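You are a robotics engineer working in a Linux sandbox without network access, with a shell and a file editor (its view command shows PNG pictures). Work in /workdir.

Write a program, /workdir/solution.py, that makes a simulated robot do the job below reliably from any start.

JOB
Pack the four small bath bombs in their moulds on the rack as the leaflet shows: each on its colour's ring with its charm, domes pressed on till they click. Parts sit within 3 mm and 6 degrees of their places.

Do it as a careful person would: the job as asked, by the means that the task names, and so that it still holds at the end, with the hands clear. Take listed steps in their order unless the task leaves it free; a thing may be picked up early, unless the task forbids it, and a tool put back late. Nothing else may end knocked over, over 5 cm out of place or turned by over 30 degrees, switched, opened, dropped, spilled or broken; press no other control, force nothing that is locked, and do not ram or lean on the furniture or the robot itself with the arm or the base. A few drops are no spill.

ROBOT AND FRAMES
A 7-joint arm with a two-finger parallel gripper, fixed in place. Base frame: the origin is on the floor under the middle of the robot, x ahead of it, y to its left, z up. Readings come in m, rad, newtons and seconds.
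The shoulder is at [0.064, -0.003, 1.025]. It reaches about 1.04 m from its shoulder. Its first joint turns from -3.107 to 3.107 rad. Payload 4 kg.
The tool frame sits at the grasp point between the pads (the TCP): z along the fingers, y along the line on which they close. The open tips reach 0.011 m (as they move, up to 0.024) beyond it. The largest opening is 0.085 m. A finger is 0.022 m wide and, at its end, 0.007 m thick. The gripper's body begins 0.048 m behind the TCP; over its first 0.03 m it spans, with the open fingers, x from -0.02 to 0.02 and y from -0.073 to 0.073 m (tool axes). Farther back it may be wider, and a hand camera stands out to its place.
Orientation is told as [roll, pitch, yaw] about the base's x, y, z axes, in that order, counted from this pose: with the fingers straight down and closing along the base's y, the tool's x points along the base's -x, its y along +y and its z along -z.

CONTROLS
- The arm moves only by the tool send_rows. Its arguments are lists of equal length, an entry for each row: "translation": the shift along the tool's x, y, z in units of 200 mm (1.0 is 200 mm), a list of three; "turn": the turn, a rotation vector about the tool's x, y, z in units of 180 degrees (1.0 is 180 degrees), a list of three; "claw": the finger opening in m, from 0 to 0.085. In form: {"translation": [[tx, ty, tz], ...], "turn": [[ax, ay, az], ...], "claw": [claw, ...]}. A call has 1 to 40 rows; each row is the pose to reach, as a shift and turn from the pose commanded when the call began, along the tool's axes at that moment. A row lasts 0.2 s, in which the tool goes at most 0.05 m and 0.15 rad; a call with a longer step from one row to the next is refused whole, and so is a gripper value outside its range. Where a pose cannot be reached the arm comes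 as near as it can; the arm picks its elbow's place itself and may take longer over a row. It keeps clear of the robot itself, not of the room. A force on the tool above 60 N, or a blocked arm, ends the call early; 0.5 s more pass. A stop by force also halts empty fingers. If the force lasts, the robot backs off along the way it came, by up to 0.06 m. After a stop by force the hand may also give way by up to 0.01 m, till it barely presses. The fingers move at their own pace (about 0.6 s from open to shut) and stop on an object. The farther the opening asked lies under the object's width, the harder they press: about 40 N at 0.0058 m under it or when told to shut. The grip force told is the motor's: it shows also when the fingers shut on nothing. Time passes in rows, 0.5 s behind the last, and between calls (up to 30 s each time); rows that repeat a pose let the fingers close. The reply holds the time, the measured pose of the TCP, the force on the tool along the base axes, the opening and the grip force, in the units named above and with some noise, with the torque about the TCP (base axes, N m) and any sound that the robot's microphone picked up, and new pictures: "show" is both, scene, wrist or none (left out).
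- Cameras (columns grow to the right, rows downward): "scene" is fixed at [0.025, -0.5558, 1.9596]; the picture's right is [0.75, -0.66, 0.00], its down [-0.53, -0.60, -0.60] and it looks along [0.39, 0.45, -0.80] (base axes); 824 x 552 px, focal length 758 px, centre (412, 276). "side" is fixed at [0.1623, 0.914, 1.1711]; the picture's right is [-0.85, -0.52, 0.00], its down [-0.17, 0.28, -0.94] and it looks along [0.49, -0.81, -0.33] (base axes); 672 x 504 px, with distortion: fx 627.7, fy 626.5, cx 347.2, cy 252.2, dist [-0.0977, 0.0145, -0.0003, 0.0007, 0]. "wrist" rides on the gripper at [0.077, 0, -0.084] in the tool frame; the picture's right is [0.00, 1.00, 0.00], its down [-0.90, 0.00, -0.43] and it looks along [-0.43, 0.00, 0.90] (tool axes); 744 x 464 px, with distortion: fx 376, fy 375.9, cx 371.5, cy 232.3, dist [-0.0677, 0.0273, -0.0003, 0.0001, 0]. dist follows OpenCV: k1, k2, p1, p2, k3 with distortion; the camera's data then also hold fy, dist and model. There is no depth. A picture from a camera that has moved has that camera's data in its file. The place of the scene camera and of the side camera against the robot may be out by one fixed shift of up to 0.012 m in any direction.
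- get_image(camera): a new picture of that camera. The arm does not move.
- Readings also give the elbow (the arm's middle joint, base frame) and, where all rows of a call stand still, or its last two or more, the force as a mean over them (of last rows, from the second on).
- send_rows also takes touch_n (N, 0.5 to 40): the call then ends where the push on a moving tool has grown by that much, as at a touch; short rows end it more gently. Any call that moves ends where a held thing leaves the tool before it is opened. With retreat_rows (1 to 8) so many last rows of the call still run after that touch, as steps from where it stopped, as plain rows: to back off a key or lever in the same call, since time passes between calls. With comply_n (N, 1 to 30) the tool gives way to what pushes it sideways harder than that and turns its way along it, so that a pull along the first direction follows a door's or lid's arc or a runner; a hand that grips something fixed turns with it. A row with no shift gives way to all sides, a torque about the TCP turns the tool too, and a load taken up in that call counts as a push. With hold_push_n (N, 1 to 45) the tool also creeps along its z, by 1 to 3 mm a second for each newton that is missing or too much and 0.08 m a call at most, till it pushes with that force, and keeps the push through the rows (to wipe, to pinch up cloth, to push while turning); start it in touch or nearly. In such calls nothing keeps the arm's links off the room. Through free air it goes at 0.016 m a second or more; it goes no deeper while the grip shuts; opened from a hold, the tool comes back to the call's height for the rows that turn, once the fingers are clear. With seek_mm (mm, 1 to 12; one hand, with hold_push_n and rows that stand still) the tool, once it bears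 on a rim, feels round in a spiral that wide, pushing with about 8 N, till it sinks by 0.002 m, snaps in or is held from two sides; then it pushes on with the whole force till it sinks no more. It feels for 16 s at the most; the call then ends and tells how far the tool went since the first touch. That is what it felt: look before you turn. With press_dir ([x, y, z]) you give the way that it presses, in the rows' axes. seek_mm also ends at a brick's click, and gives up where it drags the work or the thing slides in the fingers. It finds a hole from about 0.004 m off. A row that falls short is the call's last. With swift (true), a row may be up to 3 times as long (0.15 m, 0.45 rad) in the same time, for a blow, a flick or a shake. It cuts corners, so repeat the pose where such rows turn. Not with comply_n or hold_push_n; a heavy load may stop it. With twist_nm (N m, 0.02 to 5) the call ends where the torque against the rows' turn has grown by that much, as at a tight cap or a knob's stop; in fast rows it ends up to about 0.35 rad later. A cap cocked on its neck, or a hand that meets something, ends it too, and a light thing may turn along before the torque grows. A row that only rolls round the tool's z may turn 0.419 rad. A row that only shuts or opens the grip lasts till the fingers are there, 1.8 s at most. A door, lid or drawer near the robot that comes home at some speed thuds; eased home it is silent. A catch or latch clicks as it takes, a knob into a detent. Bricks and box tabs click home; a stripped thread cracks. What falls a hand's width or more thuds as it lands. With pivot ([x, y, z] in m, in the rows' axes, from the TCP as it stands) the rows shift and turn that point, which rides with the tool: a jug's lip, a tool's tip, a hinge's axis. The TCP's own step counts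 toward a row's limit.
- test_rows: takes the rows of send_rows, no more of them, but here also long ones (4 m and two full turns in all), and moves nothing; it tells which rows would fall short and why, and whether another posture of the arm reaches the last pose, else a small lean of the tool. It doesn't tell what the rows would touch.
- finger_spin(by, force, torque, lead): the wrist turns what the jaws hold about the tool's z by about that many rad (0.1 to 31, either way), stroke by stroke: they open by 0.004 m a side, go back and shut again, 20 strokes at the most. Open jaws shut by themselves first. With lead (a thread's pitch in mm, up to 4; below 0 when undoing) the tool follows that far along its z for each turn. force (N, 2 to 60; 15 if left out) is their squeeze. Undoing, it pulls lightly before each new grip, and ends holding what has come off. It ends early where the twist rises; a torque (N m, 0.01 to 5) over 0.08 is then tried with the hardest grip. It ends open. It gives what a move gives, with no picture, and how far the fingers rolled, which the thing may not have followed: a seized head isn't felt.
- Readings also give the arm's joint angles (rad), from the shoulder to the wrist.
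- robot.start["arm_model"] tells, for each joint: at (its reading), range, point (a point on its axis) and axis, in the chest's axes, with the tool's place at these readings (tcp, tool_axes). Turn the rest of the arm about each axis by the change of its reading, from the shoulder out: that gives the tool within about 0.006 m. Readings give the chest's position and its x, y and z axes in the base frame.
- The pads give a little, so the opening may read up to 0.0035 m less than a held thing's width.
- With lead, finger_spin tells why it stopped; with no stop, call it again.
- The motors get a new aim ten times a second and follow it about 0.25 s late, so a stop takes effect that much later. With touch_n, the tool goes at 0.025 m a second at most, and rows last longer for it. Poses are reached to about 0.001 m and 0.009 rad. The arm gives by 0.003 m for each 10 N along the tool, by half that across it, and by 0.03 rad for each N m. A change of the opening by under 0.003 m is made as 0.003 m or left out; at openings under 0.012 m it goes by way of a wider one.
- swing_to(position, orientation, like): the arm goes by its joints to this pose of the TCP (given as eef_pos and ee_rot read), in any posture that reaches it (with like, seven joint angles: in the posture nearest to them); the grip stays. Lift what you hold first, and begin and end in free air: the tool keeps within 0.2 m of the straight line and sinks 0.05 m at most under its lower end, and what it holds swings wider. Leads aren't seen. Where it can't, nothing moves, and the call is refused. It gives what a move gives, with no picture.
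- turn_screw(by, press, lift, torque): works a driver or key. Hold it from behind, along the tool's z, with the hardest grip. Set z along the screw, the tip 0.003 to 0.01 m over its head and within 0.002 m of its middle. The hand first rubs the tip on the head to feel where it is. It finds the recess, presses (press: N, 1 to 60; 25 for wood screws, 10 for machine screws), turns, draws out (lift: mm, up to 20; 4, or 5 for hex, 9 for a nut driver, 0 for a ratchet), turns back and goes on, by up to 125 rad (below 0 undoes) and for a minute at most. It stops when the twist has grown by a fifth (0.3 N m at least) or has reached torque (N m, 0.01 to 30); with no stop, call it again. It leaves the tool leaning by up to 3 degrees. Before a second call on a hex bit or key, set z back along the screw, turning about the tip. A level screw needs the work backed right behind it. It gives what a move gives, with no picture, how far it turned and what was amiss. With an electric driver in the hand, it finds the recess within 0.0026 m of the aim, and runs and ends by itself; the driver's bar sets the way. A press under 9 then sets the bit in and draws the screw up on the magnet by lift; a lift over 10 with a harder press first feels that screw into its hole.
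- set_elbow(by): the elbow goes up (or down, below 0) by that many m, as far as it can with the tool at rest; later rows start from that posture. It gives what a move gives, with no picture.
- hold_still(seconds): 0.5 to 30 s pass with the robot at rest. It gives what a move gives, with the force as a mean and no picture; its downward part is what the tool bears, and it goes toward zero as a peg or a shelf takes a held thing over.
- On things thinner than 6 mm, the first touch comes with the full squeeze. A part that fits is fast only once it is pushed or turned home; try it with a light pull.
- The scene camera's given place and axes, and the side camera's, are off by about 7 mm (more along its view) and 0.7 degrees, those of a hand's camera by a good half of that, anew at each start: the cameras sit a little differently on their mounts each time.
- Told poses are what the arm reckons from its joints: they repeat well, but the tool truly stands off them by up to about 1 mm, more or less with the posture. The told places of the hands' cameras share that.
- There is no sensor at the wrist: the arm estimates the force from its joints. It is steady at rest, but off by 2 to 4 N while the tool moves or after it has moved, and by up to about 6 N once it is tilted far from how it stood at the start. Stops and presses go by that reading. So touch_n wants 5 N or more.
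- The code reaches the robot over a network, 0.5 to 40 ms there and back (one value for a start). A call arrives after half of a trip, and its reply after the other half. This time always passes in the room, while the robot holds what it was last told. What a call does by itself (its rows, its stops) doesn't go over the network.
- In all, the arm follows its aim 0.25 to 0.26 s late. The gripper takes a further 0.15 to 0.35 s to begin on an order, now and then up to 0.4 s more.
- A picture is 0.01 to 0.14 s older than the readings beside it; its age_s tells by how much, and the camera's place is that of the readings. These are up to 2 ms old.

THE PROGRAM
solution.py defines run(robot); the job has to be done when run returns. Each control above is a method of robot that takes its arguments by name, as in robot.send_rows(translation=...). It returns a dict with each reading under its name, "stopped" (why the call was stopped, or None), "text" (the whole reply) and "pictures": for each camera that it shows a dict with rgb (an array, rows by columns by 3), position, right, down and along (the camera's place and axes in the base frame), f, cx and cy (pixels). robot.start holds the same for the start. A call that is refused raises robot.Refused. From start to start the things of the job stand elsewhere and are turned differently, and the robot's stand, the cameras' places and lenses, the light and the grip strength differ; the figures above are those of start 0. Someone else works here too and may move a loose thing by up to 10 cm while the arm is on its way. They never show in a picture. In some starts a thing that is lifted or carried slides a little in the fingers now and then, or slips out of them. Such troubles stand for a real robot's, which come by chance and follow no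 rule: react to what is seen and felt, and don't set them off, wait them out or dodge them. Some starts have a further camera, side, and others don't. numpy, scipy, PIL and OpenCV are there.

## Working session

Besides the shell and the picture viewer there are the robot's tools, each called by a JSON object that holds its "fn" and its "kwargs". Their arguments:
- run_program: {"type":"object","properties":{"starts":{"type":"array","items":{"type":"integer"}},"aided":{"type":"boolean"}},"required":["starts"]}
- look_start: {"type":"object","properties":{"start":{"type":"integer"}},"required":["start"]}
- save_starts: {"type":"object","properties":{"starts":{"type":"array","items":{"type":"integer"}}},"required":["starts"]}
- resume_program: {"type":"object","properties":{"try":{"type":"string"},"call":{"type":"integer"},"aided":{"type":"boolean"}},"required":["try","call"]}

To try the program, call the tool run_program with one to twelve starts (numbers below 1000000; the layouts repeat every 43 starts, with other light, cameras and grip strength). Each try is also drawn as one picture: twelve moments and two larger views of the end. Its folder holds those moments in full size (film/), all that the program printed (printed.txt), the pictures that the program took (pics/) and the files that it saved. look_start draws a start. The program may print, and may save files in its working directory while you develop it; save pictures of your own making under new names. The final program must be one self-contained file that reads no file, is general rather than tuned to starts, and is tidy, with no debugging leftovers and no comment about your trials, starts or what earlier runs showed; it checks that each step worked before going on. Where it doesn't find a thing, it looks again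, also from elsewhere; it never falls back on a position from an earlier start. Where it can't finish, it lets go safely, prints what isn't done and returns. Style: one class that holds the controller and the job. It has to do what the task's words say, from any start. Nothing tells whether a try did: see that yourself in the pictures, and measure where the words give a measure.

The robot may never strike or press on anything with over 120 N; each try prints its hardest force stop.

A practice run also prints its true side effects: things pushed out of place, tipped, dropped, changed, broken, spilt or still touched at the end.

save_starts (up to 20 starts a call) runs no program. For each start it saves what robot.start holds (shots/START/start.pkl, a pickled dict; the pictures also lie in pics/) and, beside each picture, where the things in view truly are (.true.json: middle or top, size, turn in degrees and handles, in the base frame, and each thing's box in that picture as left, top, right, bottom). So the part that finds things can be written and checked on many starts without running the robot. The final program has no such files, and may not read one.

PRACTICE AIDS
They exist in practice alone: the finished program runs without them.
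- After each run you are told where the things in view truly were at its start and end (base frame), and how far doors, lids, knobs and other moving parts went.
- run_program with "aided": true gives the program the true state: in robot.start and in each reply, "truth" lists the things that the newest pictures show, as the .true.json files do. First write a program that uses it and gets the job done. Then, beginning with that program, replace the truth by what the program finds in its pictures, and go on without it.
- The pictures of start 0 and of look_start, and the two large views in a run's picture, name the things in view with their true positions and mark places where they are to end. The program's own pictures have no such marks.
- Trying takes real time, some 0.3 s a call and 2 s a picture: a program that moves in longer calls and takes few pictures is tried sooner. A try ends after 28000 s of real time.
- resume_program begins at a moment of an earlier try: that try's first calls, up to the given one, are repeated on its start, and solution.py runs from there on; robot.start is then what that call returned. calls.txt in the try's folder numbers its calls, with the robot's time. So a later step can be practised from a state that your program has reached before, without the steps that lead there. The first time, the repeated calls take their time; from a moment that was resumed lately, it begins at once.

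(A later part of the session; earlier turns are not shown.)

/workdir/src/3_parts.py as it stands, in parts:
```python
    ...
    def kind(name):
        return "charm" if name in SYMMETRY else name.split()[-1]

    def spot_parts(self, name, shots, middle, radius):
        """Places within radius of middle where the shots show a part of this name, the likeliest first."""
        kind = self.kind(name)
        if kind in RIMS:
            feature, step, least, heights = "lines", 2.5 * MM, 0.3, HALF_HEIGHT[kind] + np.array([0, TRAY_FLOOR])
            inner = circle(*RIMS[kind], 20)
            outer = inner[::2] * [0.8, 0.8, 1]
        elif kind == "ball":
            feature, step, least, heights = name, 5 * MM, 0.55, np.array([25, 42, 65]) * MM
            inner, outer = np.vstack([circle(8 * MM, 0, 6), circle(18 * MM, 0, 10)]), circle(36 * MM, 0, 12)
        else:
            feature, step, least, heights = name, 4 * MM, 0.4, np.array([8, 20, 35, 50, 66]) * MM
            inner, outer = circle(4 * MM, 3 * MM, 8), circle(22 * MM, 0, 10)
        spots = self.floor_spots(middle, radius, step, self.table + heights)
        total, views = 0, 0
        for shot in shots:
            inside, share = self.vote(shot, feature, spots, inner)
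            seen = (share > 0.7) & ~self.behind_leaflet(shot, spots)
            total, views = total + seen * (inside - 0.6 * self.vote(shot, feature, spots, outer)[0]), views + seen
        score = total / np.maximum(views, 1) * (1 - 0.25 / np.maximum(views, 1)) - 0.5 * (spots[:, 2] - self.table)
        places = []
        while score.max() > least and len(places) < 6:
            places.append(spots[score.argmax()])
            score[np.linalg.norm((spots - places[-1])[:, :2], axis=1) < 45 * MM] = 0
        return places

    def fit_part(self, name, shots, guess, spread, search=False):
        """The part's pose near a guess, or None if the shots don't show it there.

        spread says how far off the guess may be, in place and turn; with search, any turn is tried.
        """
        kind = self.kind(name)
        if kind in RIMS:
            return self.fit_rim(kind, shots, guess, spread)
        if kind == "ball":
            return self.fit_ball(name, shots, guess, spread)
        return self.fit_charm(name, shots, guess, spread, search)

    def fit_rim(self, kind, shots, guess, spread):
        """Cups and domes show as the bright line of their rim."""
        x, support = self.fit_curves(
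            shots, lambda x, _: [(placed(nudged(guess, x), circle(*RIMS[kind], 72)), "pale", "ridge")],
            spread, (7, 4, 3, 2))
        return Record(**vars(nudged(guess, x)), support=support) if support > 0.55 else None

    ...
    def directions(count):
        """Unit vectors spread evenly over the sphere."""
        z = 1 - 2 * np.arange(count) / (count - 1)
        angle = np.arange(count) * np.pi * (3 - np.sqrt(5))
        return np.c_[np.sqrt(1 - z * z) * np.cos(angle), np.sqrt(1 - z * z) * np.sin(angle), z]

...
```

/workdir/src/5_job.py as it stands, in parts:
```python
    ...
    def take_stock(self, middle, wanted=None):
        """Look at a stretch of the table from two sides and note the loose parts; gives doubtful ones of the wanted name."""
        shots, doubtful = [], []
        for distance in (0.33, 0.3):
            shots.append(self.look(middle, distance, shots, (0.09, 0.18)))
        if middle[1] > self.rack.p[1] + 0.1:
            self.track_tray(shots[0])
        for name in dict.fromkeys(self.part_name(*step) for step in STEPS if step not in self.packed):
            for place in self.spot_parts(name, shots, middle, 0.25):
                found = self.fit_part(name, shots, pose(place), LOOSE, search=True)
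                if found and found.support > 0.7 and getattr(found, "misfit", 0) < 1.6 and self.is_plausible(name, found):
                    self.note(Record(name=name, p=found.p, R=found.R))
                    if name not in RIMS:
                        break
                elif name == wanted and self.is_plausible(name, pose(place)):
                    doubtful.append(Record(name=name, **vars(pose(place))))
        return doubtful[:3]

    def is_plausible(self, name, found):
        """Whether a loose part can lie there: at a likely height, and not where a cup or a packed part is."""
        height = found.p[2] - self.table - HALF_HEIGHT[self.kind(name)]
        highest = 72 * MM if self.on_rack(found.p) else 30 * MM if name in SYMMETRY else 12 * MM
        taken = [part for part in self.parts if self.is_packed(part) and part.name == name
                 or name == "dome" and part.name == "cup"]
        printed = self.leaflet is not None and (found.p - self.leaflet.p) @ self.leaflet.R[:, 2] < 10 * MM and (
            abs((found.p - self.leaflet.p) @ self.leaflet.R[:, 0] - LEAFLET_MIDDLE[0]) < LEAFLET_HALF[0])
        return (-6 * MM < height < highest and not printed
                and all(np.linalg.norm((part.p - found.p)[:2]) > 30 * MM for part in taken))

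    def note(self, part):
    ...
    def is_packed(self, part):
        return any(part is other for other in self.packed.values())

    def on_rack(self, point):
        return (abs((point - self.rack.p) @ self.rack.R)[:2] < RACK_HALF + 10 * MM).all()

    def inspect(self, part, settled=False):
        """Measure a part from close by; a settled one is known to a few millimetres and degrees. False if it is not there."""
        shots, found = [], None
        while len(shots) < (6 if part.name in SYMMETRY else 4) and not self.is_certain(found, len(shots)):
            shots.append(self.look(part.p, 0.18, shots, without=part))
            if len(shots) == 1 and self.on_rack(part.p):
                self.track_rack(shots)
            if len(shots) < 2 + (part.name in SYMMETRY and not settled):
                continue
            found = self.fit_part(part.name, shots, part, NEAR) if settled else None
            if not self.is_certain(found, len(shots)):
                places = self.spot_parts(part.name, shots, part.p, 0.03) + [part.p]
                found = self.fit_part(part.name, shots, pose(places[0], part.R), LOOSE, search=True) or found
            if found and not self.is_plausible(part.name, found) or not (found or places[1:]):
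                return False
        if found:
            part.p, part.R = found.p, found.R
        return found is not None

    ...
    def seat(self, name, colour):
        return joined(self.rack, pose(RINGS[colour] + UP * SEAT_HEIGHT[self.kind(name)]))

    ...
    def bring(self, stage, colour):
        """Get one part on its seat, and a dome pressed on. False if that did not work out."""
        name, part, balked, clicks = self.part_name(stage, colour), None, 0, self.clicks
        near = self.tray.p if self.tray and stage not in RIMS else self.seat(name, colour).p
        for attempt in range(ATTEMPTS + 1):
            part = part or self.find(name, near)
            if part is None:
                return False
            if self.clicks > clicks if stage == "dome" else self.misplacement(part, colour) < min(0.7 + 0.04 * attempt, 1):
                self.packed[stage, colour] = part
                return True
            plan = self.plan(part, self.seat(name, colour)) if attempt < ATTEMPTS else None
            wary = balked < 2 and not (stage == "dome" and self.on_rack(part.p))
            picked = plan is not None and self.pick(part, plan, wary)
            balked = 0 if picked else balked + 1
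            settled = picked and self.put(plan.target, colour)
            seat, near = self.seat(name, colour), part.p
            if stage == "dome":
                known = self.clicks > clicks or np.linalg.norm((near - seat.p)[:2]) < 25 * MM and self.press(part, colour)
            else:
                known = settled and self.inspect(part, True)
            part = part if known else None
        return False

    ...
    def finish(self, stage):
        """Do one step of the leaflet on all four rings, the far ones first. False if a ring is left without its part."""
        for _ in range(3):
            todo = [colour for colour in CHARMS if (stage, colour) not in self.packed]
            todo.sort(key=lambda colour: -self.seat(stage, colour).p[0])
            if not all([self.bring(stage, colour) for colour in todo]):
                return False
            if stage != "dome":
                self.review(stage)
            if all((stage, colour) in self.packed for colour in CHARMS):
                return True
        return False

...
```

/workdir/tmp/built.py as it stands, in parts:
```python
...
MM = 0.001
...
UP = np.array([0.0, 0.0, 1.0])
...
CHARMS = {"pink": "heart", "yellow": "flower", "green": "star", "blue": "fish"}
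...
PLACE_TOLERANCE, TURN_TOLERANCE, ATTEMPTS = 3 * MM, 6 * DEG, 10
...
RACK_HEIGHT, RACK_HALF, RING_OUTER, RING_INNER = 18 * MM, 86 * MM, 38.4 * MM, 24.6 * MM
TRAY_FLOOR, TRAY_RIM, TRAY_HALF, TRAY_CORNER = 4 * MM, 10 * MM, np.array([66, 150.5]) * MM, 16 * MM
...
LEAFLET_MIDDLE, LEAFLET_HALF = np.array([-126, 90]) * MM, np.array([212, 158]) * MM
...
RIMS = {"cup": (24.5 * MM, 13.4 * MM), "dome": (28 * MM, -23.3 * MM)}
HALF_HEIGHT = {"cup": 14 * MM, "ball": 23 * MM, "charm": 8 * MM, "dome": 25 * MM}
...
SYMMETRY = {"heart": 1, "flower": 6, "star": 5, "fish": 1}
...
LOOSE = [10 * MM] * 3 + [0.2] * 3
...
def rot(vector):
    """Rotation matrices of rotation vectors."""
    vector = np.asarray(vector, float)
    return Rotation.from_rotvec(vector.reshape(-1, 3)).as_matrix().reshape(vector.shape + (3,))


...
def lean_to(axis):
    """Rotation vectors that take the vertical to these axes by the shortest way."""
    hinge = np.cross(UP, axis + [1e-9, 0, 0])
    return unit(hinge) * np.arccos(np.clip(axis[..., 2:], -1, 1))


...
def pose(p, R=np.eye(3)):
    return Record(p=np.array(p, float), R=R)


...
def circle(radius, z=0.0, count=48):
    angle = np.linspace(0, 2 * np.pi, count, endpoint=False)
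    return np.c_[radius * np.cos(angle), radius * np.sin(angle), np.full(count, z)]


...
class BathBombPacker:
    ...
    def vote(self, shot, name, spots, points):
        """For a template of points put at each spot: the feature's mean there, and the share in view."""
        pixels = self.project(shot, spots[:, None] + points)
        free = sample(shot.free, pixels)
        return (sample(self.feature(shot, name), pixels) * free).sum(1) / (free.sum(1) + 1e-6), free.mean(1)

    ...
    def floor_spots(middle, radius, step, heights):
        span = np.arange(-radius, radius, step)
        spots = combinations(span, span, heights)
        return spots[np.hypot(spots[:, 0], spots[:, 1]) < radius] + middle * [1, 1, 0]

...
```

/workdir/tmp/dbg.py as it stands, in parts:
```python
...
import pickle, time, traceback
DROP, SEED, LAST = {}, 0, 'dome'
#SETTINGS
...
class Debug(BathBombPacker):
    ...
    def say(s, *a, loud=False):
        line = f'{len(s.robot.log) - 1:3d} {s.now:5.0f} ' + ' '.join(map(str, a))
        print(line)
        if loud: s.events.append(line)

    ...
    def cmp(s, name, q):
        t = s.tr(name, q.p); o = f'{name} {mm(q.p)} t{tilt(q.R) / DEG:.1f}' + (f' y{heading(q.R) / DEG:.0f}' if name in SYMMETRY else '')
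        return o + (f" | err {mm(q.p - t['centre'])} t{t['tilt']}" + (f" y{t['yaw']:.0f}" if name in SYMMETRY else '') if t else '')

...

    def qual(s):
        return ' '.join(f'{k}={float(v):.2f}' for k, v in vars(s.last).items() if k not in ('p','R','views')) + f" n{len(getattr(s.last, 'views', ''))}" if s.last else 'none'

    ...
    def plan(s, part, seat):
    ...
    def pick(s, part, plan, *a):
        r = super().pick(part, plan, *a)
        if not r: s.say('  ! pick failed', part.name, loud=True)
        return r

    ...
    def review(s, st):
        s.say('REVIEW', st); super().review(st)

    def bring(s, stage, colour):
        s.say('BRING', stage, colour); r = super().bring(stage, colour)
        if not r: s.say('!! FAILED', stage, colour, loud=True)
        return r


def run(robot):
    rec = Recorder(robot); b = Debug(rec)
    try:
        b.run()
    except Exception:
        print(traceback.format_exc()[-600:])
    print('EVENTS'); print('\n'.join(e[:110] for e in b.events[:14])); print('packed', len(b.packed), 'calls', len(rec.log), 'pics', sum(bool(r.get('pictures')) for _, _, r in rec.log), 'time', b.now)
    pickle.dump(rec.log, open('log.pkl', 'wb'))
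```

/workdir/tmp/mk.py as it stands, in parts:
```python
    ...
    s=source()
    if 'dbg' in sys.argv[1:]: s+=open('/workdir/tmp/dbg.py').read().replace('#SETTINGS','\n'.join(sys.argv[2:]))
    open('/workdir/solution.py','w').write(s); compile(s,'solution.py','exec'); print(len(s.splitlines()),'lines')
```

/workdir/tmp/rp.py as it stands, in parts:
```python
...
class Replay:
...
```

```bash
cd /workdir && python - <<'E'
from tmp.ed import sub
sub('src/3_parts.py','''            feature, step, least, heights = "lines", 2.5 * MM, 0.3, HALF_HEIGHT[kind] + np.array([0, TRAY_FLOOR])
''','''            feature, step, least, heights = "lines", 2.5 * MM, 0.3, HALF_HEIGHT[kind] + np.array([0, 4, 11, 18]) * MM
''','''        spots = self.floor_spots(middle, radius, step, self.table + heights)
        total, views = 0, 0
''','''        spots = self.floor_spots(middle, radius, step, self.table + heights)
        spots = np.vstack([middle, spots[self.is_plausible(name, spots)]])
        total, views = 0, 0
''','''    def fit_part(self, name, shots, guess, spread, search=False):
''','''    def spot_fallen(self, kind, shots, middle):
        """A cup or dome near middle at any height and lean, as it may lie after a fall; None if the shots show none."""
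        spots = self.floor_spots(middle, 0.07, 3 * MM, self.table + HALF_HEIGHT[kind] + np.arange(0, 72, 4) * MM)
        spots, fits = np.vstack([middle, spots[self.is_plausible(kind, spots)]]), []
        for R in rot(lean_to(self.directions(240)[:48])):
            score = sum(np.prod(self.vote(shot, "lines", spots, circle(*RIMS[kind], 16) @ R.T), 0) for shot in shots)
            fits.append(self.fit_rim(kind, shots, pose(spots[score.argmax()], R), LOOSE))
        return max((fit for fit in fits if fit and self.is_plausible(kind, fit.p)), key=lambda fit: fit.support, default=None)

    def fit_part(self, name, shots, guess, spread, search=False):
''')
sub('src/5_job.py','''getattr(found, "misfit", 0) < 1.6 and self.is_plausible(name, found):''','''getattr(found, "misfit", 0) < 1.6 and self.is_plausible(name, found.p):''',
'''                elif name == wanted and self.is_plausible(name, pose(place)):
''','''                elif name == wanted:
''','''    def is_plausible(self, name, found):
        """Whether a loose part can lie there: at a likely height, and not where a cup or a packed part is."""
        height = found.p[2] - self.table - HALF_HEIGHT[self.kind(name)]
        highest = 72 * MM if self.on_rack(found.p) else 30 * MM if name in SYMMETRY else 12 * MM
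        taken = [part for part in self.parts if self.is_packed(part) and part.name == name
                 or name == "dome" and part.name == "cup"]
        printed = self.leaflet is not None and (found.p - self.leaflet.p) @ self.leaflet.R[:, 2] < 10 * MM and (
            abs((found.p - self.leaflet.p) @ self.leaflet.R[:, 0] - LEAFLET_MIDDLE[0]) < LEAFLET_HALF[0])
        return (-6 * MM < height < highest and not printed
                and all(np.linalg.norm((part.p - found.p)[:2]) > 30 * MM for part in taken))
''','''    def is_plausible(self, name, places):
        """Whether a loose part can lie at these places: at a likely height, and not where a cup or a packed part is."""
        height = places[..., 2] - self.table - HALF_HEIGHT[self.kind(name)]
        likely = (height > -6 * MM) & (height < np.where(self.on_rack(places, 30 * MM), 72 * MM, 30 * MM))
        if self.leaflet:
            local = (places - self.leaflet.p) @ self.leaflet.R
            likely &= (local[..., 2] > 10 * MM) | (abs(local[..., 0] - LEAFLET_MIDDLE[0]) > LEAFLET_HALF[0])
        for part in self.parts:
            if self.is_packed(part) and part.name == name:
                likely &= np.linalg.norm(places - part.p, axis=-1) > 10 * MM
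            elif name == "dome" and part.name == "cup":
                likely &= np.linalg.norm(places - part.p - UP * (RIMS["cup"][1] - RIMS["dome"][1]), axis=-1) > 25 * MM
        return likely
''','''    def on_rack(self, point):
        return (abs((point - self.rack.p) @ self.rack.R)[:2] < RACK_HALF + 10 * MM).all()
''','''    def on_rack(self, places, margin=10 * MM):
        return (abs((places - self.rack.p) @ self.rack.R)[..., :2] < RACK_HALF + margin).all(-1)
''','''            if found and not self.is_plausible(part.name, found) or not (found or places[1:]):
''','''            if not found and part.name in RIMS:
                found = self.spot_fallen(part.name, shots, part.p)
            if found and not self.is_plausible(part.name, found.p) or not (found or places[1:]):
''','''            if not all([self.bring(stage, colour) for colour in todo]):
                return False
            if stage != "dome":
                self.review(stage)
            if all((stage, colour) in self.packed for colour in CHARMS):
                return True
''','''            if all([self.bring(stage, colour) for colour in todo]) and stage != "dome":
                self.review(stage)
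            if all((stage, colour) in self.packed for colour in CHARMS):
                self.parts = [part for part in self.parts if self.is_packed(part) or self.kind(part.name) != stage]
                return True
''','''            plan = self.plan(part, self.seat(name, colour)) if attempt < ATTEMPTS else None
            wary = balked < 2 and not (stage == "dome" and self.on_rack(part.p))
            picked = plan is not None and self.pick(part, plan, wary)
''','''            plan = self.plan(part, self.seat(name, colour))
            if attempt == ATTEMPTS or balked and plan is None:
                return False
            wary = balked < 2 and not (stage == "dome" and self.on_rack(part.p))
            picked = plan is not None and self.pick(part, plan, wary)
''')
sub('tmp/dbg.py','''    def qual(s):
''','''    def spot_fallen(s, kind, shots, middle):
        t = time.process_time(); s.last = r = super().spot_fallen(kind, shots, middle)
        s.say('  fallen', r and s.cmp(kind, r), s.qual(), f'cpu {time.process_time() - t:.1f}', loud=True); return r

    def qual(s):
''',"b.events[:14]","b.events[:NEV]","DROP, SEED, LAST = {}, 0, 'dome'","DROP, SEED, LAST, NEV = {}, 0, 'dome', 14")
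E
python -m tmp.mk dbg "DROP={'cup':.5}" "LAST='cup'" "NEV=20"
```

```text
1676 lines
```

{"fn": "run_program", "kwargs": {"starts": [4,7,12,16], "aided": true}}

```text
start 4: the program ran to its end; ended at 0 s after 0 calls; force stops 0; side effects: none; picture: runs/018_start4/film.png
truly, at the start (base frame, m): mould rack middle [0.542, -0.052, 0.749], turned -88.0 degrees; mould cup middle [0.469, -0.21, 0.758], turned -90.0 degrees; small pink bath ball middle [0.511, 0.173, 0.767], turned -90.0 degrees; red heart charm middle [0.445, 0.244, 0.756], turned -90.0 degrees; mould cup middle [0.469, -0.297, 0.758], turned -90.0 degrees; small yellow bath ball middle [0.511, 0.321, 0.767], turned -90.0 degrees; purple flower charm middle [0.445, 0.176, 0.756], turned -90.0 degrees; mould cup middle [0.469, -0.384, 0.758], turned -90.0 degrees; small green bath ball middle [0.511, 0.099, 0.767], turned -90.0 degrees; orange star charm middle [0.427, 0.308, 0.755], turned -15.0 degrees; mould cup middle [0.454, -0.47, 0.758], turned 145.0 degrees; small blue bath ball middle [0.511, 0.247, 0.767], turned -90.0 degrees; teal fish charm middle [0.445, 0.108, 0.756], turned -90.0 degrees; mould dome middle [0.555, -0.21, 0.769], turned -90.0 degrees; mould dome middle [0.555, -0.297, 0.769], turned -90.0 degrees; mould dome middle [0.555, -0.384, 0.769], turned -90.0 degrees
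truly, at the end (base frame, m): mould rack middle [0.542, -0.052, 0.749], turned -88.0 degrees; mould cup middle [0.469, -0.21, 0.758], turned -90.0 degrees; small pink bath ball middle [0.511, 0.173, 0.767], turned -90.0 degrees; red heart charm middle [0.445, 0.244, 0.756], turned -90.0 degrees; mould cup middle [0.469, -0.297, 0.758], turned -90.0 degrees; small yellow bath ball middle [0.511, 0.321, 0.767], turned -90.0 degrees; purple flower charm middle [0.445, 0.176, 0.756], turned -90.0 degrees; mould cup middle [0.469, -0.384, 0.758], turned -90.0 degrees; small green bath ball middle [0.511, 0.099, 0.767], turned -90.0 degrees; orange star charm middle [0.427, 0.308, 0.755], turned -15.0 degrees; mould cup middle [0.454, -0.47, 0.758], turned 145.0 degrees; small blue bath ball middle [0.511, 0.247, 0.767], turned -90.0 degrees; teal fish charm middle [0.445, 0.108, 0.756], turned -90.0 degrees; mould dome middle [0.555, -0.21, 0.769], turned -90.0 degrees; mould dome middle [0.555, -0.297, 0.769], turned -90.0 degrees; mould dome middle [0.555, -0.384, 0.769], turned -90.0 degrees
  0     0   home
turn=(rotvec(self.tool.R.T @ R) / np.pi).tolist(), claw=[float(self.claw)] * len(p),
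                        ^^^^^^^^^^^^^^^^^^^^^^^^^^^^^^^^^^^^^^^^^^^^^^^^^^^^^^^^^^^^^^^^^^^^^^^^^^^^^^^^^^^^
                        **(options if k + 40 >= len(places) else {})):
                        ^^^^^^^^^^^^^^^^^^^^^^^^^^^^^^^^^^^^^^^^^^^^^
  File "solution.py", line 1571, in command
    s.rng = s.rng or np.random.default_rng(int(abs(s.robot.start['eef_pos']).sum() * 1e6) + SEED)
                                               ~~~^^^^^^^^^^^^^^^^^^^^^^^^^^
TypeError: bad operand type for abs(): 'list'

EVENTS

packed 0 calls 1 pics 1 time 0.0

start 7: the program ran to its end; ended at 0 s after 0 calls; force stops 0; side effects: none; picture: runs/018_start7/film.png
truly, at the start (base frame, m): mould rack middle [0.663, -0.055, 0.749], turned -92.0 degrees; mould cup middle [0.583, -0.213, 0.758], turned -89.0 degrees; small pink bath ball middle [0.611, 0.173, 0.767], turned -90.0 degrees; red heart charm middle [0.545, 0.244, 0.756], turned -90.0 degrees; mould cup middle [0.584, -0.3, 0.758], turned -89.0 degrees; small yellow bath ball middle [0.611, 0.321, 0.767], turned -90.0 degrees; purple flower charm middle [0.545, 0.176, 0.756], turned -90.0 degrees; mould cup middle [0.585, -0.387, 0.758], turned -89.0 degrees; small green bath ball middle [0.611, 0.099, 0.767], turned -90.0 degrees; orange star charm middle [0.555, 0.347, 0.752], turned 75.0 degrees; mould cup middle [0.584, -0.489, 0.758], turned -6.0 degrees; small blue bath ball middle [0.611, 0.247, 0.767], turned -90.0 degrees; teal fish charm middle [0.545, 0.108, 0.756], turned -90.0 degrees; mould dome middle [0.673, -0.196, 0.769], turned -173.0 degrees; mould dome middle [0.67, -0.299, 0.769], turned -89.0 degrees; mould dome middle [0.671, -0.386, 0.769], turned -89.0 degrees
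truly, at the end (base frame, m): mould rack middle [0.663, -0.055, 0.749], turned -92.0 degrees; mould cup middle [0.583, -0.213, 0.758], turned -89.0 degrees; small pink bath ball middle [0.611, 0.173, 0.767], turned -90.0 degrees; red heart charm middle [0.545, 0.244, 0.756], turned -90.0 degrees; mould cup middle [0.584, -0.3, 0.758], turned -89.0 degrees; small yellow bath ball middle [0.611, 0.321, 0.767], turned -90.0 degrees; purple flower charm middle [0.545, 0.176, 0.756], turned -90.0 degrees; mould cup middle [0.585, -0.387, 0.758], turned -89.0 degrees; small green bath ball middle [0.611, 0.099, 0.767], turned -90.0 degrees; orange star charm middle [0.555, 0.347, 0.752], turned 75.0 degrees; mould cup middle [0.584, -0.489, 0.758], turned -6.0 degrees; small blue bath ball middle [0.611, 0.247, 0.767], turned -90.0 degrees; teal fish charm middle [0.545, 0.108, 0.756], turned -90.0 degrees; mould dome middle [0.673, -0.196, 0.769], turned -173.0 degrees; mould dome middle [0.67, -0.299, 0.769], turned -89.0 degrees; mould dome middle [0.671, -0.386, 0.769], turned -89.0 degrees
  0     0   home
turn=(rotvec(self.tool.R.T @ R) / np.pi).tolist(), claw=[float(self.claw)] * len(p),
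                        ^^^^^^^^^^^^^^^^^^^^^^^^^^^^^^^^^^^^^^^^^^^^^^^^^^^^^^^^^^^^^^^^^^^^^^^^^^^^^^^^^^^^
                        **(options if k + 40 >= len(places) else {})):
                        ^^^^^^^^^^^^^^^^^^^^^^^^^^^^^^^^^^^^^^^^^^^^^
  File "solution.py", line 1571, in command
    s.rng = s.rng or np.random.default_rng(int(abs(s.robot.start['eef_pos']).sum() * 1e6) + SEED)
                                               ~~~^^^^^^^^^^^^^^^^^^^^^^^^^^
TypeError: bad operand type for abs(): 'list'

EVENTS

packed 0 calls 1 pics 1 time 0.0

start 12: the program ran to its end; ended at 0 s after 0 calls; force stops 0; side effects: none; picture: runs/018_start12/film.png
truly, at the start (base frame, m): mould rack middle [0.605, -0.05, 0.749], turned -90.0 degrees; mould cup middle [0.526, -0.209, 0.758], turned -87.0 degrees; small pink bath ball middle [0.557, 0.191, 0.767], turned -89.0 degrees; red heart charm middle [0.489, 0.261, 0.756], turned -89.0 degrees; mould cup middle [0.53, -0.296, 0.758], turned -87.0 degrees; small yellow bath ball middle [0.554, 0.339, 0.767], turned -89.0 degrees; purple flower charm middle [0.491, 0.193, 0.756], turned -89.0 degrees; mould cup middle [0.535, -0.383, 0.758], turned -87.0 degrees; small green bath ball middle [0.558, 0.117, 0.767], turned -89.0 degrees; orange star charm middle [0.486, 0.361, 0.753], turned 114.0 degrees; mould cup middle [0.535, -0.488, 0.758], turned 110.0 degrees; small blue bath ball middle [0.555, 0.265, 0.767], turned -89.0 degrees; teal fish charm middle [0.492, 0.125, 0.756], turned -89.0 degrees; mould dome middle [0.612, -0.204, 0.769], turned -87.0 degrees; mould dome middle [0.616, -0.291, 0.769], turned -87.0 degrees; mould dome middle [0.621, -0.378, 0.769], turned -87.0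 degrees
truly, at the end (base frame, m): mould rack middle [0.605, -0.05, 0.749], turned -90.0 degrees; mould cup middle [0.526, -0.209, 0.758], turned -87.0 degrees; small pink bath ball middle [0.557, 0.191, 0.767], turned -89.0 degrees; red heart charm middle [0.489, 0.261, 0.756], turned -89.0 degrees; mould cup middle [0.53, -0.296, 0.758], turned -87.0 degrees; small yellow bath ball middle [0.554, 0.339, 0.767], turned -89.0 degrees; purple flower charm middle [0.491, 0.193, 0.756], turned -89.0 degrees; mould cup middle [0.535, -0.383, 0.758], turned -87.0 degrees; small green bath ball middle [0.558, 0.117, 0.767], turned -89.0 degrees; orange star charm middle [0.486, 0.361, 0.753], turned 114.0 degrees; mould cup middle [0.535, -0.488, 0.758], turned 110.0 degrees; small blue bath ball middle [0.555, 0.265, 0.767], turned -89.0 degrees; teal fish charm middle [0.492, 0.125, 0.756], turned -89.0 degrees; mould dome middle [0.612, -0.204, 0.769], turned -87.0 degrees; mould dome middle [0.616, -0.291, 0.769], turned -87.0 degrees; mould dome middle [0.621, -0.378, 0.769], turned -87.0 degrees
  0     0   home
turn=(rotvec(self.tool.R.T @ R) / np.pi).tolist(), claw=[float(self.claw)] * len(p),
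                        ^^^^^^^^^^^^^^^^^^^^^^^^^^^^^^^^^^^^^^^^^^^^^^^^^^^^^^^^^^^^^^^^^^^^^^^^^^^^^^^^^^^^
                        **(options if k + 40 >= len(places) else {})):
                        ^^^^^^^^^^^^^^^^^^^^^^^^^^^^^^^^^^^^^^^^^^^^^
  File "solution.py", line 1571, in command
    s.rng = s.rng or np.random.default_rng(int(abs(s.robot.start['eef_pos']).sum() * 1e6) + SEED)
                                               ~~~^^^^^^^^^^^^^^^^^^^^^^^^^^
TypeError: bad operand type for abs(): 'list'

EVENTS

packed 0 calls 1 pics 1 time 0.0

start 16: the program ran to its end; ended at 0 s after 0 calls; force stops 0; side effects: none; picture: runs/018_start16/film.png
truly, at the start (base frame, m): mould rack middle [0.663, -0.046, 0.749], turned -93.0 degrees; mould cup middle [0.549, -0.204, 0.758], turned -91.0 degrees; small pink bath ball middle [0.611, 0.173, 0.767], turned -90.0 degrees; red heart charm middle [0.524, 0.27, 0.759], turned -113.0 degrees; mould cup middle [0.547, -0.291, 0.758], turned -91.0 degrees; small yellow bath ball middle [0.611, 0.321, 0.767], turned -90.0 degrees; purple flower charm middle [0.539, 0.358, 0.759], turned -120.0 degrees; mould cup middle [0.546, -0.378, 0.758], turned -91.0 degrees; small green bath ball middle [0.611, 0.099, 0.767], turned -90.0 degrees; orange star charm middle [0.546, 0.312, 0.756], turned -90.0 degrees; mould cup middle [0.545, -0.465, 0.758], turned -91.0 degrees; small blue bath ball middle [0.611, 0.247, 0.767], turned -90.0 degrees; teal fish charm middle [0.545, 0.108, 0.756], turned -90.0 degrees; mould dome middle [0.635, -0.206, 0.769], turned -91.0 degrees; mould dome middle [0.633, -0.293, 0.769], turned -91.0 degrees; mould dome middle [0.632, -0.38, 0.769], turned -91.0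 degrees
truly, at the end (base frame, m): mould rack middle [0.663, -0.046, 0.749], turned -93.0 degrees; mould cup middle [0.549, -0.204, 0.758], turned -91.0 degrees; small pink bath ball middle [0.611, 0.173, 0.767], turned -90.0 degrees; red heart charm middle [0.524, 0.27, 0.759], turned -113.0 degrees; mould cup middle [0.547, -0.291, 0.758], turned -91.0 degrees; small yellow bath ball middle [0.611, 0.321, 0.767], turned -90.0 degrees; purple flower charm middle [0.539, 0.358, 0.759], turned -120.0 degrees; mould cup middle [0.546, -0.378, 0.758], turned -91.0 degrees; small green bath ball middle [0.611, 0.099, 0.767], turned -90.0 degrees; orange star charm middle [0.546, 0.312, 0.756], turned -90.0 degrees; mould cup middle [0.545, -0.465, 0.758], turned -91.0 degrees; small blue bath ball middle [0.611, 0.247, 0.767], turned -90.0 degrees; teal fish charm middle [0.545, 0.108, 0.756], turned -90.0 degrees; mould dome middle [0.635, -0.206, 0.769], turned -91.0 degrees; mould dome middle [0.633, -0.293, 0.769], turned -91.0 degrees; mould dome middle [0.632, -0.38, 0.769], turned -91.0 degrees
  0     0   home
turn=(rotvec(self.tool.R.T @ R) / np.pi).tolist(), claw=[float(self.claw)] * len(p),
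                        ^^^^^^^^^^^^^^^^^^^^^^^^^^^^^^^^^^^^^^^^^^^^^^^^^^^^^^^^^^^^^^^^^^^^^^^^^^^^^^^^^^^^
                        **(options if k + 40 >= len(places) else {})):
                        ^^^^^^^^^^^^^^^^^^^^^^^^^^^^^^^^^^^^^^^^^^^^^
  File "solution.py", line 1571, in command
    s.rng = s.rng or np.random.default_rng(int(abs(s.robot.start['eef_pos']).sum() * 1e6) + SEED)
                                               ~~~^^^^^^^^^^^^^^^^^^^^^^^^^^
TypeError: bad operand type for abs(): 'list'

EVENTS

packed 0 calls 1 pics 1 time 0.0
```

```bash
cd /workdir && sed -i "s/int(abs(s.robot.start\['eef_pos'\])/int(np.abs(s.robot.start['eef_pos'])/" tmp/dbg.py && cat > tmp/smoke.py <<'E'
import sys,importlib.util,io,contextlib,os
from tmp.rp import Replay,Stop
spec=importlib.util.spec_from_file_location('sol','/workdir/solution.py'); m=importlib.util.module_from_spec(spec); spec.loader.exec_module(m)
if hasattr(m,'DROP'): m.DROP.clear()
r=Replay(sys.argv[1] if sys.argv[1:] else '017_start8',int(sys.argv[2]) if sys.argv[2:] else 45); o=io.StringIO()
try:
    with contextlib.redirect_stdout(o): m.run(r)
except Stop: print('stopped at',r.k)
print(o.getvalue()[-700:])
if os.path.exists('log.pkl'): os.remove('log.pkl')
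E
python -m tmp.mk dbg "DROP={'cup':.5}" "LAST='cup'" "NEV=20"; time python -m tmp.smoke
```

```text
1676 lines
7.0 spare 14.0 lean 0->0 seated True lift 0.0 cpu 0.2
len(places) else {})):
                        ^^^^^^^^^^^^^^^^^^^^^^^^^^^^^^^^^^^^^^^^^^^^^
  File "/workdir/solution.py", line 1578, in command
    return super().command(control, **a)
           ~~~~~~~~~~~~~~~^^^^^^^^^^^^^^
  File "/workdir/solution.py", line 205, in command
    self.absorb(control(**arguments))
                ~~~~~~~^^^^^^^^^^^^^
  File "/workdir/solution.py", line 1524, in call
    r = getattr(s.robot, name)(**kw)
  File "/workdir/tmp/rp.py", line 23, in call
    if s.k>s.until or s.k>=len(s.L): raise Stop()
                                     ^^^^^^^^^^^^
tmp.rp.Stop

EVENTS

packed 2 calls 46 pics 25 time 140.5

real	0m10.460s
user	0m10.983s
sys	0m0.832s
```

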